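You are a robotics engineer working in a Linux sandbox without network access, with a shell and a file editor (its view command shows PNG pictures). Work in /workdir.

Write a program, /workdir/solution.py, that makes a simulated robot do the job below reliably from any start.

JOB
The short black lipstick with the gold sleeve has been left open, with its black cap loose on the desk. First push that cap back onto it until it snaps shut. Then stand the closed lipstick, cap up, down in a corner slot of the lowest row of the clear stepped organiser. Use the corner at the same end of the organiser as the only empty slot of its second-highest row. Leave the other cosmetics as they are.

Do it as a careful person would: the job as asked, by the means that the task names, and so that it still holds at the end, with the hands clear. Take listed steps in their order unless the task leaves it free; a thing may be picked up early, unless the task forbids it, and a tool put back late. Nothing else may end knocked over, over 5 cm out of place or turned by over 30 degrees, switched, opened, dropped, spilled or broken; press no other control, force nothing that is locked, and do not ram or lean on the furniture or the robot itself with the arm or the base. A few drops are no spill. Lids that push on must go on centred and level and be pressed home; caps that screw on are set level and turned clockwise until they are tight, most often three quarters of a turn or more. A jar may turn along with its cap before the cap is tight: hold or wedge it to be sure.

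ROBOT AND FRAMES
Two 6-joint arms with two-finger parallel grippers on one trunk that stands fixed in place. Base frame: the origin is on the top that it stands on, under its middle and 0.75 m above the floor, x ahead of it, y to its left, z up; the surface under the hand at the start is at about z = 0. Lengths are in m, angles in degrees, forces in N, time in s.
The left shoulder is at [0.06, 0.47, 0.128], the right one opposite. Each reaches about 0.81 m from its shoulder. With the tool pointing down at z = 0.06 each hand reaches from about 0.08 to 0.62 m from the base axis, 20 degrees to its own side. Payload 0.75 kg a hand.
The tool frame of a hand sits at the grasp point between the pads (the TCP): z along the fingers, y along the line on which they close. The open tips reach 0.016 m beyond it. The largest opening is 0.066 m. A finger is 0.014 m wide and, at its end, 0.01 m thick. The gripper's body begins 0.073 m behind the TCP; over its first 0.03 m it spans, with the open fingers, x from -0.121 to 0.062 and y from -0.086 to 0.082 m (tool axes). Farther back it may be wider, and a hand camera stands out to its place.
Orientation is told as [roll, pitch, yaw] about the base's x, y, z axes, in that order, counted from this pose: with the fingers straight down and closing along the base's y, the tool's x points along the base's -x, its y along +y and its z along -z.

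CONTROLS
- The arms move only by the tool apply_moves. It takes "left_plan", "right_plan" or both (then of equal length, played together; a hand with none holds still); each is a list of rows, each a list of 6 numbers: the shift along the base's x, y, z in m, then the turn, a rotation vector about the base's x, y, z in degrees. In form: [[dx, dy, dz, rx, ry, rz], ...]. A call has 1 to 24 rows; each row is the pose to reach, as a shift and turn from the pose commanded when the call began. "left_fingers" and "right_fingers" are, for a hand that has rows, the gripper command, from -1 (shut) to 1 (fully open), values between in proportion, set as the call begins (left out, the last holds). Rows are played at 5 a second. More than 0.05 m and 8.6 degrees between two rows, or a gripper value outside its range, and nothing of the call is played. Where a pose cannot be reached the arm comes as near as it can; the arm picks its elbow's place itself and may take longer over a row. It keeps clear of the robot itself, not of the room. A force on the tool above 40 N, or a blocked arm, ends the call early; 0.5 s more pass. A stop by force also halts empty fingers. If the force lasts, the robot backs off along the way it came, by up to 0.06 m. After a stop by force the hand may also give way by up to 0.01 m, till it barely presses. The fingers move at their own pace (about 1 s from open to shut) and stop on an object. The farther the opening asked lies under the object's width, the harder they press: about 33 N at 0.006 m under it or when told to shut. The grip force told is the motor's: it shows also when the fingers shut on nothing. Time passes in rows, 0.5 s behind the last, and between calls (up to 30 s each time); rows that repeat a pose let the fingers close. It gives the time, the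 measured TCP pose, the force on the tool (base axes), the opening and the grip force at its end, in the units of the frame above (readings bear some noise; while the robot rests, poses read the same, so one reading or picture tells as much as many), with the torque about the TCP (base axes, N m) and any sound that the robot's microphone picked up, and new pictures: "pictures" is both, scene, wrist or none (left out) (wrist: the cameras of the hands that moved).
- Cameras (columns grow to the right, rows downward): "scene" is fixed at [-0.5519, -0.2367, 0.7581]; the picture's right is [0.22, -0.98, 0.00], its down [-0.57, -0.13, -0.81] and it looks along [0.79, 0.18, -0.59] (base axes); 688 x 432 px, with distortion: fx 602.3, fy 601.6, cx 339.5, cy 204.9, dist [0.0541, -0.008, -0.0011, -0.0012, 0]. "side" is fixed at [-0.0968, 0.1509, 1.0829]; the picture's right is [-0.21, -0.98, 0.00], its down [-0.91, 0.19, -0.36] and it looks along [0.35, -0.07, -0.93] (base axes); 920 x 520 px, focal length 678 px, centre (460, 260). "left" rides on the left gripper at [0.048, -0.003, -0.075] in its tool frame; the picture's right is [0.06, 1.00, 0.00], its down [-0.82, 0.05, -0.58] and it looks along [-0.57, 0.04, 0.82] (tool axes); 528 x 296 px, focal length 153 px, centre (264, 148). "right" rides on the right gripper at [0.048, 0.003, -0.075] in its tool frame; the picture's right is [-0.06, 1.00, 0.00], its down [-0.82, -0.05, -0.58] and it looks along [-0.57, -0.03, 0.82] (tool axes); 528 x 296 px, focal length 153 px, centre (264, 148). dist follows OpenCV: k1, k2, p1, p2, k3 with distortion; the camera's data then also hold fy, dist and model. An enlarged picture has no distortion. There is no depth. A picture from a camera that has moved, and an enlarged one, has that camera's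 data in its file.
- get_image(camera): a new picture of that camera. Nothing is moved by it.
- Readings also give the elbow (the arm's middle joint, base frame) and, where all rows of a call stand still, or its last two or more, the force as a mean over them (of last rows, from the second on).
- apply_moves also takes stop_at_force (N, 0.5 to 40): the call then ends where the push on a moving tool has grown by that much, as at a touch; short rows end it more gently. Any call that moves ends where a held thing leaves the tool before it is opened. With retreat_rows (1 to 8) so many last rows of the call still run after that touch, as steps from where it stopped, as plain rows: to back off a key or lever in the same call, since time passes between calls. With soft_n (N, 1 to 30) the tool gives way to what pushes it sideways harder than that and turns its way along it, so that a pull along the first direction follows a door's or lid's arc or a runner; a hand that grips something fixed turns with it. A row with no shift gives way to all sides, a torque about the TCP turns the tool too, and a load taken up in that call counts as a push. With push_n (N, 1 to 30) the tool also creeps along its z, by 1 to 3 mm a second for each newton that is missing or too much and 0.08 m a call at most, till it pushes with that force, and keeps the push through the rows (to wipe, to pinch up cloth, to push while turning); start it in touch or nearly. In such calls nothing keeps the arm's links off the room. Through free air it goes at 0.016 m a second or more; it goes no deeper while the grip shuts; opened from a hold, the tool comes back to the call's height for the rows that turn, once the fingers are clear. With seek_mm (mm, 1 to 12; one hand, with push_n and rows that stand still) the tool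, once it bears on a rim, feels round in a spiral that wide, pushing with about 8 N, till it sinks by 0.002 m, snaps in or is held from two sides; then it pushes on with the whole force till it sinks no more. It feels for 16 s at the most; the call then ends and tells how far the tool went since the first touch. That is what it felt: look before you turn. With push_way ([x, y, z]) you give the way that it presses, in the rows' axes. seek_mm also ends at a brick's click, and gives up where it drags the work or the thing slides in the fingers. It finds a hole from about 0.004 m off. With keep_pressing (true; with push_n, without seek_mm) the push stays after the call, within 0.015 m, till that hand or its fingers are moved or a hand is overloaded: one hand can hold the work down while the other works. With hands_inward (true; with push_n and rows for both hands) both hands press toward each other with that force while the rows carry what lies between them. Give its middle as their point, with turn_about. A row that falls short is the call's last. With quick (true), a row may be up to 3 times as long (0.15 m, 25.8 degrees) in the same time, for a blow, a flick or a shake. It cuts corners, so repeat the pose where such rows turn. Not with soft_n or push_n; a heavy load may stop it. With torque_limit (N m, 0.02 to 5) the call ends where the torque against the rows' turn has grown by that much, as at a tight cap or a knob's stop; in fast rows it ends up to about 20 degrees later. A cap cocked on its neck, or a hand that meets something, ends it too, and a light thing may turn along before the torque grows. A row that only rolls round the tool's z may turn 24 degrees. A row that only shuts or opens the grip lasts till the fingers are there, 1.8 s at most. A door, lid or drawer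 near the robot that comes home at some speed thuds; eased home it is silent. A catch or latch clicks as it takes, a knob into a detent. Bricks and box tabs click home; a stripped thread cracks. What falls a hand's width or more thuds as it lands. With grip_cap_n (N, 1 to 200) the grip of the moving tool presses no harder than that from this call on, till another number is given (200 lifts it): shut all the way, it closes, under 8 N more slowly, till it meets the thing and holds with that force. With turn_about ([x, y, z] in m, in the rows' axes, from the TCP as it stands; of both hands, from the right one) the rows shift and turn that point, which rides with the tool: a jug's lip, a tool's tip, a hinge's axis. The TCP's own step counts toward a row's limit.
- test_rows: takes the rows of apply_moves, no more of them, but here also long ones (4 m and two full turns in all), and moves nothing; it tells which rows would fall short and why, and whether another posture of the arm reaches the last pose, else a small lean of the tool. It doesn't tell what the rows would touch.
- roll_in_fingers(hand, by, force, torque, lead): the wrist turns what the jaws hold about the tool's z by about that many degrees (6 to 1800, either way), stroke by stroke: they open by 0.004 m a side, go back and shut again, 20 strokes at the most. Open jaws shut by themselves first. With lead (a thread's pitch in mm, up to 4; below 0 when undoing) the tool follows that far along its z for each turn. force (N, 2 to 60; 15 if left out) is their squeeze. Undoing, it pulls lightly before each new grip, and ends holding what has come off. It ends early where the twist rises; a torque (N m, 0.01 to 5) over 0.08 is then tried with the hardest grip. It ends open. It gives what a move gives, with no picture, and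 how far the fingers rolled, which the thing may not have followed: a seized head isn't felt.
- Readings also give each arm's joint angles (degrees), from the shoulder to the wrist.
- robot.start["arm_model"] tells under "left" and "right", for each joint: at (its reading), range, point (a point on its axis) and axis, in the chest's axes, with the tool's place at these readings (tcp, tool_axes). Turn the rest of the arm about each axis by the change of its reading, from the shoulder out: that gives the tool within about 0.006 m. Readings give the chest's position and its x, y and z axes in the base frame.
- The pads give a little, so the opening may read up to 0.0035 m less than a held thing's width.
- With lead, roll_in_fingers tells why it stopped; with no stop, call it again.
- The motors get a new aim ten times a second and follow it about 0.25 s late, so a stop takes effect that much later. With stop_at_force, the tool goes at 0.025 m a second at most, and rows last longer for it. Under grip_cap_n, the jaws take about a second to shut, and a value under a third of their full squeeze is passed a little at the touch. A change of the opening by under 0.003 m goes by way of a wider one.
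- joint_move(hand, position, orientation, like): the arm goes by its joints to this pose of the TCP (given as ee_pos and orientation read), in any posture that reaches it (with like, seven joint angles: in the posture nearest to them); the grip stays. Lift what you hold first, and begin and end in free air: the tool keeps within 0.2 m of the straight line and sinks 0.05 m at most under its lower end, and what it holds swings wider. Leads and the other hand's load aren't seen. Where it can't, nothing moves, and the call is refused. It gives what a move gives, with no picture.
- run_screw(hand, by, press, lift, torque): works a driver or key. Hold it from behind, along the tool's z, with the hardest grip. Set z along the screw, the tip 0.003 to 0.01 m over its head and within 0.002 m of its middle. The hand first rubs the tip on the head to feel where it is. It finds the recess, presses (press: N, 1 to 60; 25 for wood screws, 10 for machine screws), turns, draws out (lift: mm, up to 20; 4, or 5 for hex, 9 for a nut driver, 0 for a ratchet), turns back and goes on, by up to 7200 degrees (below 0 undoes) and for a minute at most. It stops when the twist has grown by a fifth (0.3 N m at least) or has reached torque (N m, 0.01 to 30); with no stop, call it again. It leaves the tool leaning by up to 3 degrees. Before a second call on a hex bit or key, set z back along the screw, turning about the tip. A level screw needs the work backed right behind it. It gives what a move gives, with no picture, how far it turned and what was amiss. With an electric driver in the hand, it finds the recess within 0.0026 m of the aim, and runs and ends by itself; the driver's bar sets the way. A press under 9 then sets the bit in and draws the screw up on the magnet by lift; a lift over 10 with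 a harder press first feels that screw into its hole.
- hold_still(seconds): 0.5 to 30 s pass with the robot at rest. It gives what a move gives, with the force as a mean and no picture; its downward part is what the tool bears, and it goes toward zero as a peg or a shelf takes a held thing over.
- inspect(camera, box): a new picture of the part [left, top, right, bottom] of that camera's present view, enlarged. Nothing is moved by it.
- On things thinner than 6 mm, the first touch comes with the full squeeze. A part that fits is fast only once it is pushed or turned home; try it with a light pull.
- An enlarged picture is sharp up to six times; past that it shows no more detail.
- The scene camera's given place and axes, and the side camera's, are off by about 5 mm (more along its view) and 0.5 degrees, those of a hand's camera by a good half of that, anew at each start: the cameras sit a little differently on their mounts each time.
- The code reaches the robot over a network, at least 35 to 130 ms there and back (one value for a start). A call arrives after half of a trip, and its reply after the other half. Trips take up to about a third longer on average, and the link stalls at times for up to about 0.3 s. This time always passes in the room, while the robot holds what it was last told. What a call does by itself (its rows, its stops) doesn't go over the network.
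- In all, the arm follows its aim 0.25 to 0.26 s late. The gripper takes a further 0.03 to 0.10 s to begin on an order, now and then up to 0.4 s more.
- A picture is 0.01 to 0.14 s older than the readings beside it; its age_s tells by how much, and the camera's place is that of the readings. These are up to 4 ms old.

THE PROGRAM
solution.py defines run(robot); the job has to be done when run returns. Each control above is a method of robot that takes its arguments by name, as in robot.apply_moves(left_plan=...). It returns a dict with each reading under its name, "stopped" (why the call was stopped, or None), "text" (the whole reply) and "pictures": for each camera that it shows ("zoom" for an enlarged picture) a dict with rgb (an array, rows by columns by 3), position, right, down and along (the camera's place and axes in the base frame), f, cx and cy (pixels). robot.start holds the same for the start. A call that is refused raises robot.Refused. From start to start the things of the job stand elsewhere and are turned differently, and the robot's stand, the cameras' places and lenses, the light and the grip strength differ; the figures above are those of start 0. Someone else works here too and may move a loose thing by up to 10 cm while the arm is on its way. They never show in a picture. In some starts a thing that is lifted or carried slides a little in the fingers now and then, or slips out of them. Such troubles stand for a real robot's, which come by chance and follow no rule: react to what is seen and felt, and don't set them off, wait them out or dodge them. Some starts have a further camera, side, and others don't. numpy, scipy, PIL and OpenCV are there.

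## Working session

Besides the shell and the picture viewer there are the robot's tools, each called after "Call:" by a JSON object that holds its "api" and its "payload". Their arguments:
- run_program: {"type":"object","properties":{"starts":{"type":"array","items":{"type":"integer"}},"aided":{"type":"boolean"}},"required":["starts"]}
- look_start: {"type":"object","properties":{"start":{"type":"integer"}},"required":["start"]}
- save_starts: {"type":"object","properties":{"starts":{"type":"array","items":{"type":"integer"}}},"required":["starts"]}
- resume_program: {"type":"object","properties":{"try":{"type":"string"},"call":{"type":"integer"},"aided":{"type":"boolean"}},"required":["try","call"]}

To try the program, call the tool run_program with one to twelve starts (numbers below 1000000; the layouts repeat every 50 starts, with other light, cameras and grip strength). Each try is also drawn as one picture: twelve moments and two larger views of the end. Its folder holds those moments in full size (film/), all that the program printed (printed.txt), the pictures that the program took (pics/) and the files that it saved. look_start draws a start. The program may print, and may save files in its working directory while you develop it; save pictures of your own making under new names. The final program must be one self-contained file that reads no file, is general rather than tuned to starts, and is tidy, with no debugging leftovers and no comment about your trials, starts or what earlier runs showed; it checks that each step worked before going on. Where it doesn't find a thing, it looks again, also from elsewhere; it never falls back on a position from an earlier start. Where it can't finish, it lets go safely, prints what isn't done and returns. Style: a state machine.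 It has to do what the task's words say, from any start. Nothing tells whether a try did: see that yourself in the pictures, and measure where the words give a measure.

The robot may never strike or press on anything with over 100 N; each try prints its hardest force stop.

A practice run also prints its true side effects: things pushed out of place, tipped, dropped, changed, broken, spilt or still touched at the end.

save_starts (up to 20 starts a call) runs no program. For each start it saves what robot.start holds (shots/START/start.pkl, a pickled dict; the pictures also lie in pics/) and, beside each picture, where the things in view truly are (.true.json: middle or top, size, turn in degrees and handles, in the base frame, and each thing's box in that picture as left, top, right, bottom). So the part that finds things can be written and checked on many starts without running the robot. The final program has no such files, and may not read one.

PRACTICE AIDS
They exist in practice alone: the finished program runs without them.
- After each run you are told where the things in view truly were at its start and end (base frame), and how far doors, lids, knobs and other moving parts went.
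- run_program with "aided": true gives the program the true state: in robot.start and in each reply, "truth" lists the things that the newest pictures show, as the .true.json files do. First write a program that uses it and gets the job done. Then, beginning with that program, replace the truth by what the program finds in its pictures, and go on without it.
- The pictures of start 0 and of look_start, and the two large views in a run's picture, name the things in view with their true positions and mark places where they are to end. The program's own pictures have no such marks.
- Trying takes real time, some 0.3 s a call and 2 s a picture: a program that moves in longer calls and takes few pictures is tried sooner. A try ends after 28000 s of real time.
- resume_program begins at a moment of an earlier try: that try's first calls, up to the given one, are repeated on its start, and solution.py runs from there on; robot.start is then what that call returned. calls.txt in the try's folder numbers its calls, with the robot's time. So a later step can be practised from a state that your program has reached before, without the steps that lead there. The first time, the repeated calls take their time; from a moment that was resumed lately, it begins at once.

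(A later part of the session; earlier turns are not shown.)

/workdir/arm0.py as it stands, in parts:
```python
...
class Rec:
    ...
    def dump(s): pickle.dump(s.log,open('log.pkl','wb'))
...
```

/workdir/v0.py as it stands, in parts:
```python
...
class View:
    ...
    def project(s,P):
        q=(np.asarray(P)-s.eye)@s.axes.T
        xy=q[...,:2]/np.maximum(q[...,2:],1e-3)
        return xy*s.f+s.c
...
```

View /workdir/t1.png

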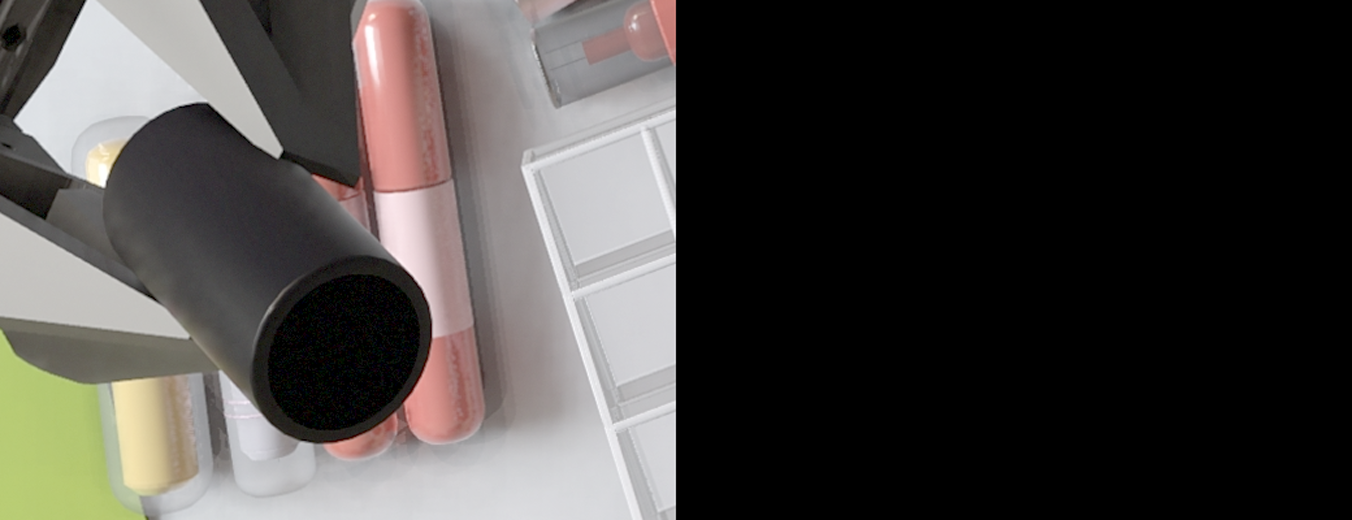

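View /workdir/t.png

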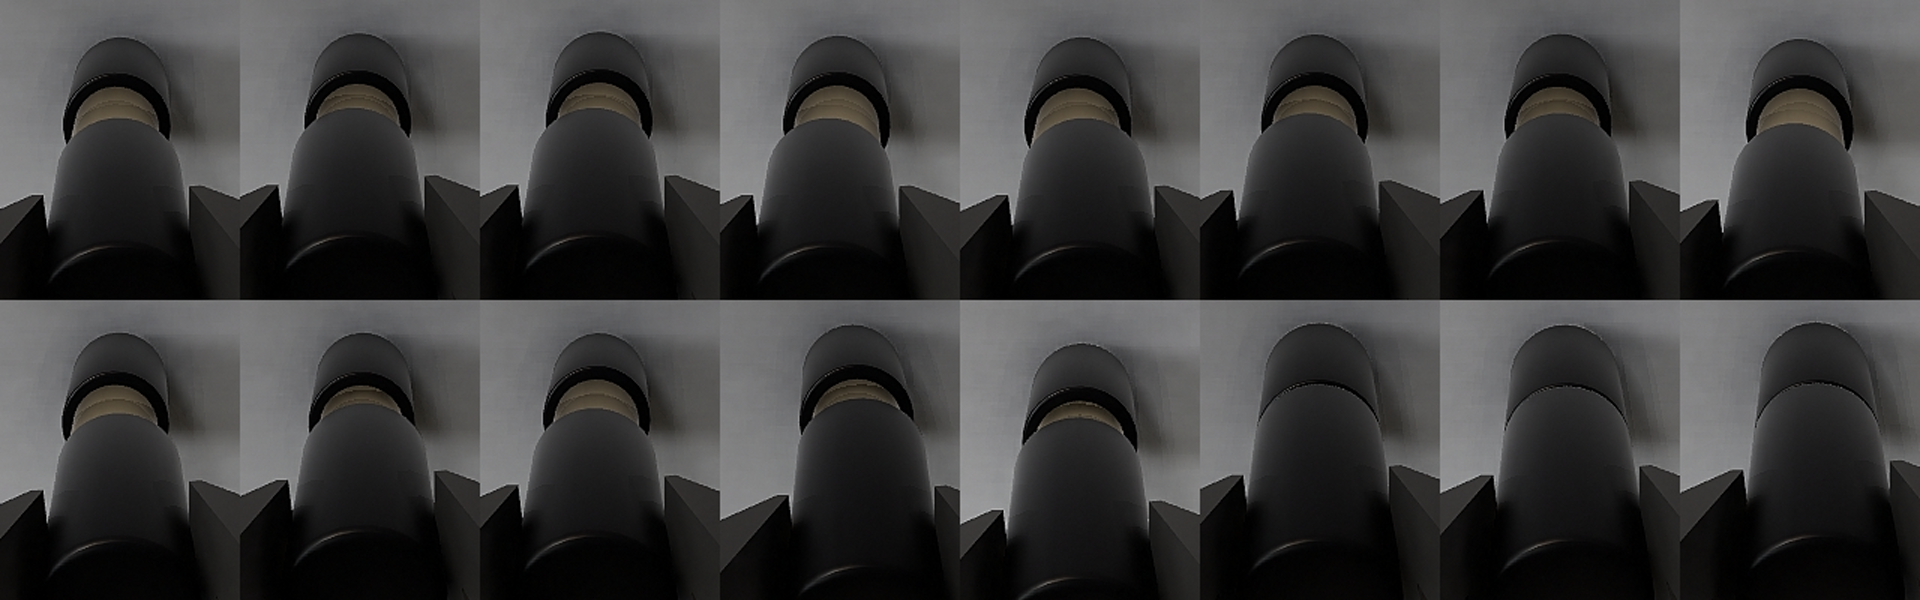

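```bash
cd /workdir; ls; ls runs; wc -l *.py; cat v0.py; cat arm0.py
```

```text
a1.py
a2.py
a3.py
a4.py
a5.py
arm0.py
devlib.py
e1.py
e2.py
e3.py
e4.py
e5.py
m_scene.png
m_side.png
mk.sh
mont.py
pics
runs
shots
solution.py
start0
summ.py
t.png
t1.png
tile.py
v0.py
002_start1
004_start0
005_start4
006_start9
007_start9
008_start9
009_start9
   14 a1.py
   17 a2.py
   15 a3.py
   52 a4.py
   22 a5.py
   75 arm0.py
   49 devlib.py
   39 e1.py
   33 e2.py
   39 e3.py
   58 e4.py
   21 e5.py
   23 mont.py
  206 solution.py
   12 summ.py
   10 tile.py
  110 v0.py
  795 total
import numpy as np, cv2
from scipy.spatial.transform import Rotation as Rot
from scipy.ndimage import gaussian_filter1d
UP=np.array([0.,0.,1.])
def unit(v): return v/np.linalg.norm(v,axis=-1,keepdims=True)
class View:
    def __init__(s,pic):
        s.rgb=np.asarray(pic['rgb'],np.float32)
        s.eye=np.array(pic['position'],float)
        u,_,vt=np.linalg.svd(np.array([pic['right'],pic['down'],pic['along']],float)); s.axes=u@vt
        s.f=np.array([pic['f'],pic.get('fy') or pic['f']],float); s.c=np.array([pic['cx'],pic['cy']])-0.5
        s.dist=pic.get('dist')
        s.grey=s.rgb.mean(2)
        s.ch={'grey':s.grey,'gold':s.rgb[...,0]-s.rgb[...,2]}
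    def project(s,P):
        q=(np.asarray(P)-s.eye)@s.axes.T
        xy=q[...,:2]/np.maximum(q[...,2:],1e-3)
        return xy*s.f+s.c
    def ray(s,uv):
        xy=(np.asarray(uv,float)-s.c)/s.f
        return unit(np.concatenate([xy,np.ones(xy.shape[:-1]+(1,))],-1)@s.axes)
    def on_plane(s,uv,z):
        r=s.ray(uv); return s.eye+r*((z-s.eye[2])/r[...,2:])
def frame(foot,axis,eye):
    e=eye-foot; ep=e-(e@axis)*axis; d=np.linalg.norm(ep); u=ep/d
    return np.array([u,np.cross(axis,u),axis]),d
def hidden(P,eye,foot,axis,r,h0,h1):
    a=P-foot; d=eye-P
    ah,dh=a@axis,d@axis
    ap,dp=a-np.outer(ah,axis),d-np.outer(dh,axis)
    A=(dp*dp).sum(1)+1e-15;B=(ap*dp).sum(1);C=(ap*ap).sum(1)-r*r
    disc=B*B-A*C; s=np.sqrt(np.maximum(disc,0))
    t0,t1=(-B-s)/A,(-B+s)/A
    dh=np.where(np.abs(dh)<1e-9,1e-9,dh)
    u0,u1=np.minimum((h0-ah)/dh,(h1-ah)/dh),np.maximum((h0-ah)/dh,(h1-ah)/dh)
    return (disc>0)&(np.maximum(np.maximum(t0,u0),0.004)<np.minimum(np.minimum(t1,u1),1))
# feature: kind, radius key, height key(s), channel, polarity (outward), weight
def features(kind,D):
    if kind=='cap':
        return [('near','rcb','z0','grey',1,1),('far','rct','hc','grey',1,1),('near','rcn','hcn','grey',1,.5),('side','rc',('z0','hc'),'grey',1,.5)]
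    return [('near','rbb','z0','grey',1,1),('side','rb',('z0','hb'),'grey',1,.5),('far','rbt','hb','grey',1,1),('near','rbn','hbn','grey',1,.5),
            ('near','rs','hs0','grey',-1,1),('side','rs',('hb','hs'),'gold',-1,.5),('all','ri','hs','grey',1,1),('far','ro','hs','gold',-1,.5)]
D0=dict(z0=0.0003,rcb=.0095,rct=.0095,rcn=.009,hc=.039,hcn=.039,rc=.0095,rbb=.0095,rb=.0095,rbt=.0095,rbn=.0093,hb=.028,hbn=.028,rs=.0076,hs0=.028,ri=.0066,ro=.0076,hs=.05)
def samples(kind,D,foot,axis,eye):
    F,d=frame(foot,axis,eye); out=[]
    for k,(typ,rk,hk,ch,pol,w) in enumerate(features(kind,D)):
        r=D[rk]; p0=np.arccos(min(r/d,1))
        if typ=='side':
            t=np.tile(np.linspace(.12,.88,12),2); ph=np.repeat([p0,-p0],12)
        else:
            ph={'near':np.linspace(-p0,p0,24)*.92,'far':np.linspace(p0,2*np.pi-p0,32),'all':np.linspace(0,2*np.pi,48,endpoint=False)}[typ]; t=ph*0
        out+= [(k,a,b) for a,b in zip(ph,t)]
    return np.array(out),F
def points(kind,D,S,foot,F):
    ft=features(kind,D); k=S[:,0].astype(int)
    r=np.array([D[f[1]] for f in ft])[k]
    h0=np.array([D[f[2][0]] if f[0]=='side' else D[f[2]] for f in ft])[k]
    h1=np.array([D[f[2][1]] if f[0]=='side' else D[f[2]] for f in ft])[k]
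    L=np.stack([r*np.cos(S[:,1]),r*np.sin(S[:,1]),h0+(h1-h0)*S[:,2]],1)
    return foot+L@F
def edges(v,kind,D,foot,axis,reach,hide=None):
    S,F=samples(kind,D,foot,axis,v.eye); ft=features(kind,D); k=S[:,0].astype(int)
    P=points(kind,D,S,foot,F)
    rad=np.stack([np.cos(S[:,1]),np.sin(S[:,1]),0*k],1)@F
    side=np.array([f[0]=='side' for f in ft])[k]
    T=np.where(side[:,None],axis,np.cross(axis,rad))
    p=v.project(P); t=unit(v.project(P+1e-4*T)-p); n=np.stack([t[:,1],-t[:,0]],1)
    n*=np.sign(((v.project(P+1e-4*rad)-p)*n).sum(1))[:,None]
    ok=np.ones(len(P),bool)
    if kind=='lip':
        isb=np.array([f[1].startswith('rb') for f in ft])[k]
        ok&=~(isb&hidden(P,v.eye,foot,axis,D['rs']+.0003,D['hb'],D['hs']))
    if hide: ok&=~hide(P)
    s=np.arange(-reach-3,reach+3.01,.5)
    g=p[:,None,None]+s[None,:,None,None]*n[:,None,None]+np.array([-1.5,0,1.5])[None,None,:,None]*t[:,None,None]
    g=g.reshape(len(P),-1,2).astype(np.float32)
    H,W=v.grey.shape
    ok&=(p>3).all(1)&(p<[W-4,H-4]).all(1)
    pr={c:cv2.remap(im,g[...,0],g[...,1],cv2.INTER_LINEAR,borderMode=cv2.BORDER_REPLICATE).reshape(len(P),-1,3).mean(2) for c,im in v.ch.items()}
    prof=np.where(np.array([f[3]=='grey' for f in ft])[k][:,None],pr['grey'],pr['gold'])*np.array([f[4] for f in ft])[k][:,None]
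    d=gaussian_filter1d(prof,1.4,axis=1,order=1)*2
    sc=d*np.exp(-.5*(s/reach)**2); sc[:,np.abs(s)>reach]=-1e9
    i=sc.argmax(1); a=np.arange(len(P))
    y0,y1,y2=d[a,i-1],d[a,i],d[a,i+1]
    ok&=(y1>=y0)&(y1>=y2)&(y1>2.5)
    off=s[i]+.5*np.clip(.5*(y0-y2)/np.minimum(y0-2*y1+y2,-1e-6),-1,1)
    w=np.array([f[5] for f in ft])[k]*np.minimum(y1/12,1)*ok
    return S,F,p+off[:,None]*n,n,w
def fit(v,kind,foot,axis,D=D0,tilt_sigma=10.,reaches=(10,6,3,2,2),hide=None):
    ax0=axis
    for reach in reaches:
        S,F,q,n,w=edges(v,kind,D,foot,axis,reach,hide)
        def res(x):
            Rm=Rot.from_rotvec(x[3]*F[0]+x[4]*F[1]).as_matrix()
            return np.r_[((v.project(points(kind,D,S,foot+x[:3],F@Rm.T))-q)*n).sum(1),F[:2]@(Rm@axis-ax0)/np.radians(tilt_sigma)]
        x=np.zeros(5)
        for it in range(6):
            r=res(x); J=np.stack([(res(x+e)-r)/1e-6 for e in np.eye(5)*1e-6],1)
            W=np.r_[w/(1+(r[:-2]/(reach*.2))**2),1,1]
            x-=np.linalg.solve(J.T@(J*W[:,None])+np.eye(5),J.T@(W*r))
        foot=foot+x[:3]; axis=Rot.from_rotvec(x[3]*F[0]+x[4]*F[1]).apply(axis)
    r=res(x)[:-2]
    return foot,axis,dict(S=S,q=q,n=n,w=w,r=r,F=F,cov=np.linalg.inv(J.T@(J*W[:,None])+np.eye(5)))
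def draw(v,kind,foot,axis,info,D=D0,k=3):
    S,F=samples(kind,D,foot,axis,v.eye); p=v.project(points(kind,D,S,foot,F))
    lo=np.maximum(p.min(0)-12,0).astype(int); hi=(p.max(0)+12).astype(int)
    im=cv2.resize(np.clip(v.rgb[lo[1]:hi[1],lo[0]:hi[0],::-1],0,255).astype(np.uint8),None,fx=k,fy=k,interpolation=cv2.INTER_CUBIC)
    for a in (p-lo+.5)*k: cv2.circle(im,(int(a[0]),int(a[1])),1,(0,255,0),-1)
    for a in (info['q'][info['w']>0]-lo+.5)*k: cv2.circle(im,(int(a[0]),int(a[1])),1,(0,0,255),-1)
    return im
import pickle
R0=np.diag([-1.,1.,-1.])
def rmat(o): return Rot.from_euler('xyz',o,degrees=True).as_matrix()@R0
def turn(Ra,Rb): return Rot.from_matrix(Rb@Ra.T).as_rotvec()
def align(a,b):
    c=np.cross(a,b); s=np.linalg.norm(c)
    return Rot.from_rotvec(c/max(s,1e-12)*np.arctan2(s,a@b)).as_matrix()
class Rec:
    def __init__(s,r): s._r=r; s.start=r.start; s.Refused=r.Refused; s.log=[('start',{},r.start)]
    def __getattr__(s,n):
        def f(**k):
            o=getattr(s._r,n)(**k); s.log.append((n,k,o)); return o
        return f
    def note(s,**k): s.log.append(('note',k,{}))
    def dump(s): pickle.dump(s.log,open('log.pkl','wb'))
class Arm:
    def __init__(s,robot,side):
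        s.robot=robot; s.side=side; s.model=robot.start['arm_model'][side]
        s.read(robot.start); s.cp,s.cR=s.p.copy(),s.R.copy()
        s.band=np.radians([.16,.9,.4,.27,.35,.3]); s.mid=np.zeros(6)
        v=View(robot.start['pictures'][side]); s.cam_p=(v.eye-s.p)@s.R; s.cam_R=v.axes@s.R; s.wide=v
    def read(s,o):
        s.o=o; s.p=np.array(o[s.side+'_ee_pos']); s.R=rmat(o[s.side+'_orientation']); s.q=np.array(o[s.side+'_joint angles'])
        s.force=np.array(o[s.side+'_wrist_force']); s.width=o[s.side+'_gripper_width']
    def jac(s):
        m=s.model; Rm=np.eye(3); t=np.zeros(3); ax=[];pt=[]
        for a,p,q0,q in zip(np.array(m['axis']),np.array(m['point']),m['at'],s.q):
            if not a.any(): continue
            ax.append(Rm@a); pt.append(Rm@p+t)
            r=Rot.from_rotvec(unit(a)*np.radians(q-q0)).as_matrix()
            t=t+Rm@(p-r@p); Rm=Rm@r
        tcp=Rm@np.array(m['tcp'])+t
        return np.array([np.r_[np.cross(a,tcp-p),a] for a,p in zip(ax,pt)]).T
    def command(s,p,R,step=.025,hold=0,n=1,width=None,**k):
        d=np.r_[p-s.cp,np.degrees(turn(s.cR,R))]
        n=int(max(n,np.ceil(np.linalg.norm(d[:3])/step),np.ceil(np.linalg.norm(d[3:])/8)))
        rows=[(d*(i+1)/n).tolist() for i in range(n)]+[d.tolist()]*hold
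        if width is not None: k[s.side+'_fingers']=float(np.clip(width/.033-1,-1,1))
        o=s.robot.apply_moves(**{s.side+'_plan':rows},**k); s.read(o); s.cp,s.cR=np.array(p),R
        if o['stopped']: s.cp,s.cR=s.p.copy(),s.R.copy(); print('stopped',o['stopped'])
        return o
    def nudge(s,dq,learn=.7,**k):
        J=s.jac(); p0,R0_=s.p,s.R
        way=np.sign(dq); lead=s.mid+dq+way*s.band
        x=J@lead
        o=s.command(s.p+x[:3],Rot.from_rotvec(x[3:]).as_matrix()@s.R,**k)
        moved=np.linalg.solve(J,np.r_[s.p-p0,turn(R0_,s.R)])
        s.robot.note(kind='nudge',dq=dq,lead=lead,moved=moved,mid=s.mid.copy())
        s.mid+=learn*(dq-moved)
        return moved,lead
    def settle(s,p,R,tol=.0007,tries=4):
        for i in range(tries):
            e=np.r_[p-s.p,turn(s.R,R)]
            if np.linalg.norm(e[:3])<tol and np.linalg.norm(e[3:])<np.radians(.6): break
            dq=np.linalg.solve(s.jac(),e); dq[np.abs(dq)<np.radians([.06,.06,.06,.3,.3,.5])]=0
            moved,lead=s.nudge(dq,hold=1)
        print('settle',i,((p-s.p)*1000).round(1),np.degrees(turn(s.R,R)).round(1))
    def zoom(s,P,w=62,h=35):
        s.wide.eye=s.p+s.R@s.cam_p; s.wide.axes=s.cam_R@s.R.T
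        u,v=s.wide.project(P); u=np.clip(u,w,528-w); v=np.clip(v,h,296-h)
        return View(s.robot.inspect(camera=s.side,box=[int(u-w),int(v-h),int(u+w),int(v+h)])['pictures']['zoom'])
    def tool_of(s,v):
        R=v.axes.T@s.cam_R; return v.eye-R@s.cam_p,R
def seed(v,kind,guess,D):
    g=v.rgb.max(2); bg=np.percentile(g,70)
    h=D['hc'] if kind=='cap' else D['hs']
    m=(g<.3*bg).astype(np.uint8)
    if kind=='lip': m=((v.rgb[...,0]>1.6*v.rgb[...,1]+8)).astype(np.uint8); m=cv2.dilate(m,np.ones((5,5),np.uint8))
    n,lab,st,ce=cv2.connectedComponentsWithStats(m); p=v.project(guess+h*UP)
    i=1+np.argmin([np.linalg.norm(ce[i]-p)+1000*(st[i,4]<300) for i in range(1,n)])
    dt=cv2.distanceTransform((lab==i).astype(np.uint8),cv2.DIST_L2,5); y,x=np.unravel_index(dt.argmax(),dt.shape)
    if kind=='lip': h-=.003
    return v.on_plane(np.array([x,y]),guess[2]+h)-h*UP
def tru(o,name): return next((t for t in o.get('truth',[]) if t['name']==name),None)
D=dict(D0,hc=.041,hcn=.041)
```

```bash
cd /workdir; cat e4.py; cat e5.py; cat a2.py; cat mont.py; cat tile.py
```

```text
def run(robot):
    np.set_printoptions(precision=2,suppress=True,linewidth=200)
    r=Rec(robot); a=Arm(r,'right'); rng=np.random.default_rng(0)
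    try:
        cap=np.array([.129,-.049,0]); R=rmat([0,0,10])
        a.command(np.array([.2,-.25,.22]),R); a.command(cap+[0,0,.08],R,width=.045,hold=1)
        v=a.zoom(cap+[0,0,.025]); f,ax,i=fit(v,'cap',seed(v,'cap',cap,D),UP,D,reaches=(14,10,8,6,3,2,2)); print('cap',f*1000,np.degrees(ax[:2]))
        R=align(UP,ax)@R
        a.settle(f+.075*ax,R)
        v=a.zoom(f+.025*ax); f,ax,i=fit(v,'cap',f,ax,D); print('cap',f*1000,np.degrees(ax[:2]))
        a.command(f+.041*ax,R,step=.01); a.settle(f+.039*ax,R)
        v=a.zoom(f+.022*ax,78,44)
        a.nudge(np.zeros(6),width=0.,hold=6); print('w',a.width,a.o['right_grip_force'])
        v=a.zoom(f+.022*ax,78,44); p,Rt=a.tool_of(v); hf,ha=(f-p)@Rt,ax@Rt
        a.command(a.cp+[0,0,.06],a.cR,step=.012,hold=1)
        v=a.zoom(a.p+a.R@(hf+.022*ha),78,44); p,Rt=a.tool_of(v)
        f,ax,i=fit(v,'cap',p+Rt@hf,Rt@ha,D); print('held before',hf*1000,np.degrees(ha[:2])); hf,ha=(f-p)@Rt,ax@Rt; print('held',hf*1000,np.degrees(ha[:2]))
        lip=np.array(tru(a.o,'black lipstick')['centre'])*[1,1,0]
        a.command(lip+[0.02,0,.115],R,hold=1)
        lip=np.array(tru(r.get_image(camera='right'),'black lipstick')['centre'])*[1,1,0]
        v=a.zoom(lip+[0,0,.03],78,44); lf,la,i=fit(v,'lip',seed(v,'lip',lip,D),UP,D,reaches=(14,10,8,6,3,2,2)); print('lip',lf*1000,np.degrees(la[:2]))
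        R=align(R@ha,la)@R
        goal=lambda gap: lf+(.05+gap)*la-R@hf
        a.command(goal(.016),R); a.settle(goal(.012),R)
        def look():
            nonlocal lf,la
            v=a.zoom(lf+.052*la,78,44); p,Rt=a.tool_of(v); cf,ca=p+Rt@hf,Rt@ha
            lf,la,i=fit(v,'lip',lf,la,D,tilt_sigma=.3,reaches=(8,4,2,2),hide=lambda P:hidden(P,v.eye,cf,ca,.0099,-.0004,.041))
            r.note(kind='look',lf=lf,la=la,cf=cf,ca=ca)
            return cf-(lf+.05*la),ca-la
        rad=unit(np.r_[lf[:2]-[.06,-.47],0]); tan=np.cross(UP,rad)
        for want in ((0,0),(.6,0),(-.6,0),(0,.6),(0,-.6),(1.1,0),(-1.1,0),(0,1.1),(0,-1.1),(1.7,0),(0,1.7),(0,0)):
            a.settle(goal(.007),R,tol=.001,tries=3)
            w=(want[0]*rad+want[1]*tan)/1000
            for it in range(8):
                e,t=look(); J=a.jac(); arm=a.R@hf
                Jp=(J[:3]+np.cross(J[3:].T,arm).T)[:,:3]
                sol=np.linalg.solve(Jp,w-e); miss=e+Jp[:,1]*(-e[2]/Jp[2,1])-w
                if np.hypot(*miss[:2])<.0003 or it==7: break
                dq=np.zeros(6); dq[[0,2]]=sol[[0,2]]*.9; dq[np.abs(dq)<np.radians(.025)]=0
                a.nudge(dq,hold=1)
            print('want',want,'its',it,'pred',np.array([(miss+w)@rad,(miss+w)@tan])*1000,'gap',round(e[2]*1000,1),'tilt',np.degrees(t[:2]))
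            dq=np.zeros(6); dq[1]=(-.006-e[2])/Jp[2,1]; lf0=lf
            moved,lead=a.nudge(dq,learn=0,n=8,hold=1)
            cf=a.p+a.R@hf-(lf0+.05*la)
            print('   down',np.array([cf@rad,cf@tan,cf[2]])*1000,np.degrees(moved),a.force,[k for k in a.o if 'sound' in k])
            e,t=look(); print('   lip moved',(lf-lf0)*1000,'e',e*1000)
            if want==(0,0) and r.log[-1][0] and len(r.log)>150: break
            dq[1]=.012/Jp[2,1]; a.nudge(dq,learn=0,n=4,hold=1)
            e,t=look(); print('   up: lip moved',(lf-lf0)*1000,'e',e*1000)
        a.command(a.cp-.016*UP,a.cR,n=8,hold=1); e,t=look(); print(e*1000,a.o['text'])
        for n in (5,10,15,20):
            o=r.apply_moves(right_plan=[[0]*6]*10,push_n=n); a.read(o); print(n,(a.p+a.R@hf-lf)*1000,a.force,o['right_orientation'],[(k,v) for k,v in o.items() if not k.startswith(('left','right','chest','truth','pic','text'))]); a.zoom(lf+.04*la,78,44)
        a.cp,a.cR=a.p,a.R
        a.command(a.p+.06*UP,a.R,step=.01,hold=1); a.zoom(a.p-.03*UP,78,44)
        c=View(robot.start['pictures']['scene']); u,v=c.project(a.p-.03*UP); r.inspect(camera='scene',box=[int(u-57),int(v-36),int(u+57),int(v+36)])
    finally:
        r.dump()
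def run(robot):
    np.set_printoptions(precision=2,suppress=True,linewidth=200)
    r=Rec(robot)
    try:
        pass
        r.apply_moves(right_plan=[[0,-.02*i,.02*i,0,0,0] for i in range(1,8)])
        c=View(r.get_image(camera='side')['pictures']['side'])
        T=c.on_plane(np.array([460.,200.]),.58); T=c.on_plane(np.clip(c.project([.3,-.2,.58]),[150,110],[770,410]),.58); print(T)
        for ori in ([0,-150,45],[0,-175,45]):
            o=r.joint_move(hand='right',position=T.tolist(),orientation=ori); print(o['right_ee_pos'],o['right_orientation'])
            P=np.array(o['right_ee_pos'])+rmat(o['right_orientation'])@[0,0,.035]; u,v=c.project(P)
            r.inspect(camera='side',box=[int(u-76),int(v-43),int(u+76),int(v+43)])
        r.joint_move(hand='right',position=[.25,-.22,.25],orientation=[0,0,45])
        for p,yaw in (([.33,-.16,.19],0),([.30,-.15,.17],-90),([.33,-.17,.17],180),([.35,-.18,.14],180),([.35,-.18,.115],180)):
            o=r.joint_move(hand='right',position=p,orientation=[0,0,yaw]); print(o['right_ee_pos'],o['right_orientation'])
            w=View(r.get_image(camera='right')['pictures']['right']); u,v=w.project([.375,-.13,.03]); u=np.clip(u,132,396); v=np.clip(v,74,222)
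            r.inspect(camera='right',box=[int(u-132),int(v-74),int(u+132),int(v+74)])
        for cam in ('scene','side'):
            c=View(r.get_image(camera=cam)['pictures'][cam]); u,v=c.project([.38,-.15,.1]); r.inspect(camera=cam,box=[int(u-110),int(v-70),int(u+110),int(v+70)])
    finally:
        r.dump()
from v0 import *
from mont import load,truth
import json
out={}
for s in range(40):
    d=load(s); th=truth(s); lp=np.array(th['black lipstick']['centre']); res=[]
    for cam in('side','scene'):
        v=View(d['pictures'][cam]); g=v.rgb.max(2)
        bg=cv2.morphologyEx(g,cv2.MORPH_CLOSE,np.ones((25,25),np.uint8))
        m=(g<.45*bg).astype(np.uint8)
        n,lab,st,ce=cv2.connectedComponentsWithStats(m)
        c=[]
        for i in range(1,n):
            P=v.on_plane(ce[i],.02); a=st[i,4]*(np.linalg.norm(P-v.eye)/v.f[0])**2
            if -.1<P[0]<.22 and -.38<P[1]<.2 and 2e-4<a<1.2e-3 and np.hypot(*P[:2])>.045 and np.hypot(*(P-lp)[:2])>.025: c.append(P[:2].round(3).tolist())
        res.append(c)
    print(s,lp[:2],res)
import sys,pickle,json,glob
import numpy as np, cv2
def load(s): return pickle.load(open(f'shots/{s}/start.pkl','rb'))
def truth(s):
    th={}
    for f in glob.glob(f'shots/{s}/pics/*.true.json'):
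        for t in json.load(open(f))['things']: th[t['name']]=t
    return th
def proj(c,P):
    P=np.atleast_2d(P)-c['position']
    x=P@c['right'];y=P@c['down'];z=P@c['along']
    x=x/z;y=y/z
    if 'dist' in c:
        k1,k2,p1,p2,k3=c['dist'];r2=x*x+y*y
        g=1+k1*r2+k2*r2*r2+k3*r2**3
        x,y=x*g+2*p1*x*y+p2*(r2+2*x*x),y*g+p1*(r2+2*y*y)+2*p2*x*y
    return np.stack([c['f']*x+c['cx'],c.get('fy',c['f'])*y+c['cy']],-1)
def save(n,im): cv2.imwrite(n,np.ascontiguousarray(im[...,::-1]))
if __name__=='__main__':
    ims=[load(s)['pictures']['scene']['rgb'] for s in range(12)]
    save('m_scene.png',np.vstack([np.hstack(ims[i*3:i*3+3]) for i in range(4)]))
    ims=[load(s)['pictures']['side']['rgb'] for s in range(6)]
    save('m_side.png',np.vstack([np.hstack(ims[i*2:i*2+2]) for i in range(3)]))
import sys,cv2,numpy as np
def tile(ims,cols,scale=1):
    h=max(i.shape[0] for i in ims); w=max(i.shape[1] for i in ims)
    rows=-(-len(ims)//cols); o=np.zeros((rows*h,cols*w,3),np.uint8)
    for k,i in enumerate(ims): o[k//cols*h:k//cols*h+i.shape[0],k%cols*w:k%cols*w+i.shape[1]]=i
    if scale!=1: o=cv2.resize(o,None,fx=scale,fy=scale,interpolation=cv2.INTER_AREA if scale<1 else cv2.INTER_CUBIC)
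    return o
if __name__=='__main__':
    cols=int(sys.argv[1]); sc=float(sys.argv[2])
    cv2.imwrite('/workdir/t.png',tile([cv2.imread(f) for f in sys.argv[3:]],cols,sc))
```

```bash
cd /workdir; cat mk.sh; cat > e5.py <<'EOF'
def run(robot):
    np.set_printoptions(precision=2,suppress=True,linewidth=200)
    r=Rec(robot)
    try:
        r.joint_move(hand='right',position=[.25,-.22,.25],orientation=[0,0,45])
        for p,yaw in (([.33,-.16,.19],0),([.30,-.15,.17],-90),([.33,-.17,.17],90),([.33,-.17,.17],180),([.35,-.18,.14],180),([.35,-.18,.115],180)):
          try:
            o=r.joint_move(hand='right',position=p,orientation=[0,0,yaw]); print(o['right_ee_pos'],o['right_orientation'],o['right_joint angles'])
            w=View(r.get_image(camera='right')['pictures']['right']); u,v=w.project([.375,-.13,.03]); u=np.clip(u,132,396); v=np.clip(v,74,222)
            r.inspect(camera='right',box=[int(u-132),int(v-74),int(u+132),int(v+74)])
            u,v=w.project([.36,-.17,.02]); u=np.clip(u,66,528-66); v=np.clip(v,37,296-37)
            r.inspect(camera='right',box=[int(u-66),int(v-37),int(u+66),int(v+37)])
          except r.Refused as e: print(e)
        for cam in ('scene','side'):
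            c=View(r.get_image(camera=cam)['pictures'][cam]); u,v=c.project([.38,-.15,.1]); r.inspect(camera=cam,box=[int(u-110),int(v-70),int(u+110),int(v+70)])
    finally:
        r.dump()
EOF
cat v0.py arm0.py e5.py > solution.py
```

```text
#!/bin/bash
cat devlib.py $1 > solution.py
```

Call:
{"api": "run_program", "payload": {"starts": [9], "aided": true}}

```text
start 9: the program ran to its end; ended at 16 s after 29 calls; force stops 0; side effects: none; picture: runs/010_start9/film.png
truly, at the start (base frame, m): black lipstick middle [0.141, -0.153, 0.014], turned 133.0 degrees; front row sixth slot top [0.35, -0.18, 0.003], turned -89.0 degrees; plastic sticker wallet middle [0.353, 0.474, 0.014], turned -72.0 degrees; canister lid middle [0.494, 0.618, 0.108], turned -30.0 degrees; purple exercise book middle [0.33, 0.442, 0.01], turned -85.0 degrees; colourful sticker magazine middle [0.351, 0.415, 0.006], turned -87.0 degrees; lower puzzle magazine middle [0.343, 0.419, 0.002], turned -87.0 degrees; white charger cord middle [0.498, 0.566, 0.039]; white charger plug middle [0.573, 0.494, 0.087], turned -131.0 degrees; lamp head middle [0.55, 0.62, 0.153], turned to -0.1 degrees (shut -15.0, open 50.0); yellow lamb figure middle [0.526, 0.424, 0.026], turned -55.0 degrees; mint pen cap middle [0.566, 0.321, 0.13], turned -59.0 degrees; red and white canister middle [0.494, 0.618, 0.056], turned -30.0 degrees; clear green box lid middle [0.592, 0.434, 0.073], turned to -0.0 degrees (shut 0.0, open 115.0); clear jar lid middle [0.584, 0.497, 0.055], turned -90.0 degrees; sweet tub lid middle [0.451, -0.58, 0.109], turned -128.0 degrees
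truly, at the end (base frame, m): black lipstick middle [0.141, -0.153, 0.014], turned 133.0 degrees; front row sixth slot top [0.35, -0.18, 0.003], turned -89.0 degrees; pink pearl lip gloss wand middle [0.402, -0.155, 0.077], turned -90.0 degrees; black-capped terracotta lip gloss wand middle [0.402, -0.131, 0.078], turned -90.0 degrees; brick-red lip gloss wand middle [0.428, -0.18, 0.095], turned -90.0 degrees; dove-topped lip gloss wand middle [0.428, -0.154, 0.093], turned -90.0 degrees; pink pearl lip gloss middle [0.402, -0.155, 0.05], turned -90.0 degrees; brick-red lip gloss middle [0.428, -0.18, 0.071], turned -90.0 degrees; black-capped rosewood lip gloss wand middle [0.401, -0.105, 0.078], turned -90.0 degrees; black-capped terracotta lip gloss middle [0.402, -0.131, 0.052], turned -90.0 degrees; pink rosette lip gloss wand middle [0.427, -0.124, 0.102], turned -90.0 degrees; dove-topped lip gloss middle [0.428, -0.153, 0.065], turned -90.0 degrees; pink rosette lip gloss middle [0.429, -0.124, 0.075], turned -90.0 degrees; grey lip gloss middle [0.32, -0.162, 0.008], turned 1.0 degrees; black-capped rosewood lip gloss middle [0.401, -0.105, 0.052], turned -90.0 degrees; light coral capsule lip gloss wand middle [0.349, -0.221, 0.008], turned -101.0 degrees
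truly, parts that move: lamp head turns from -15 (shut) to 50 (open) degrees: -0.1 at the start, -0.1 to -0.1 on the way, -0.1 at the end; clear green box lid turns from 0 (shut) to 115 (open) degrees: -0 at the start, -0 to -0 on the way, -0 at the end
[0.326, -0.1625, 0.1847] [-0.8, 0.7, 0.5] [49.1, 10.2, 0.0, 85.3, 0.0, 85.7, 48.5]
[0.3017, -0.1496, 0.1578] [-1.1, -1.6, -89.9] [53.0, 10.5, 0.0, 90.0, 0.0, 81.4, 142.9]
[0.3282, -0.1709, 0.1588] [1.0, 1.4, 89.7] [48.2, 10.4, 0.0, 90.0, -0.2, 81.4, -41.4]
[0.3288, -0.1718, 0.1592] [1.4, -1.1, 179.4] [48.0, 10.4, 0.0, 89.9, -0.1, 81.5, -131.5]
[0.3495, -0.1798, 0.1398] [0.4, -0.2, -179.9] [45.1, 11.8, 0.0, 91.7, -0.1, 76.9, -135.0]
[0.35, -0.1801, 0.1154] [0.3, -0.2, -179.9] [45.0, 13.0, 0.0, 94.8, -0.1, 72.5, -135.1]
```

View /workdir/start0/pics/000_scene.png

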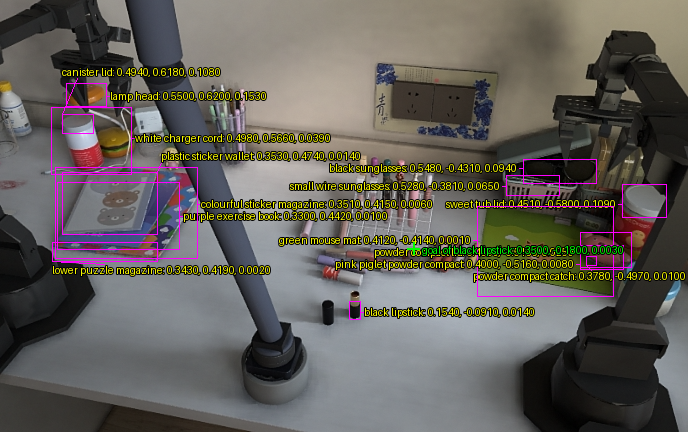

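```bash
cd /workdir; ls runs/010_start9/pics | grep png; cd runs/010_start9/pics; python ../../../tile.py 3 1 $(ls *.png | grep -v 000_ | head -18)
```

```text
000_left.png
000_right.png
000_scene.png
000_side.png
003_right.png
004_zoom.png
005_zoom.png
008_right.png
009_zoom.png
010_zoom.png
012_right.png
013_zoom.png
014_zoom.png
017_right.png
018_zoom.png
019_zoom.png
021_right.png
022_zoom.png
023_zoom.png
025_right.png
026_zoom.png
027_zoom.png
028_scene.png
029_zoom.png
030_side.png
031_zoom.png
```

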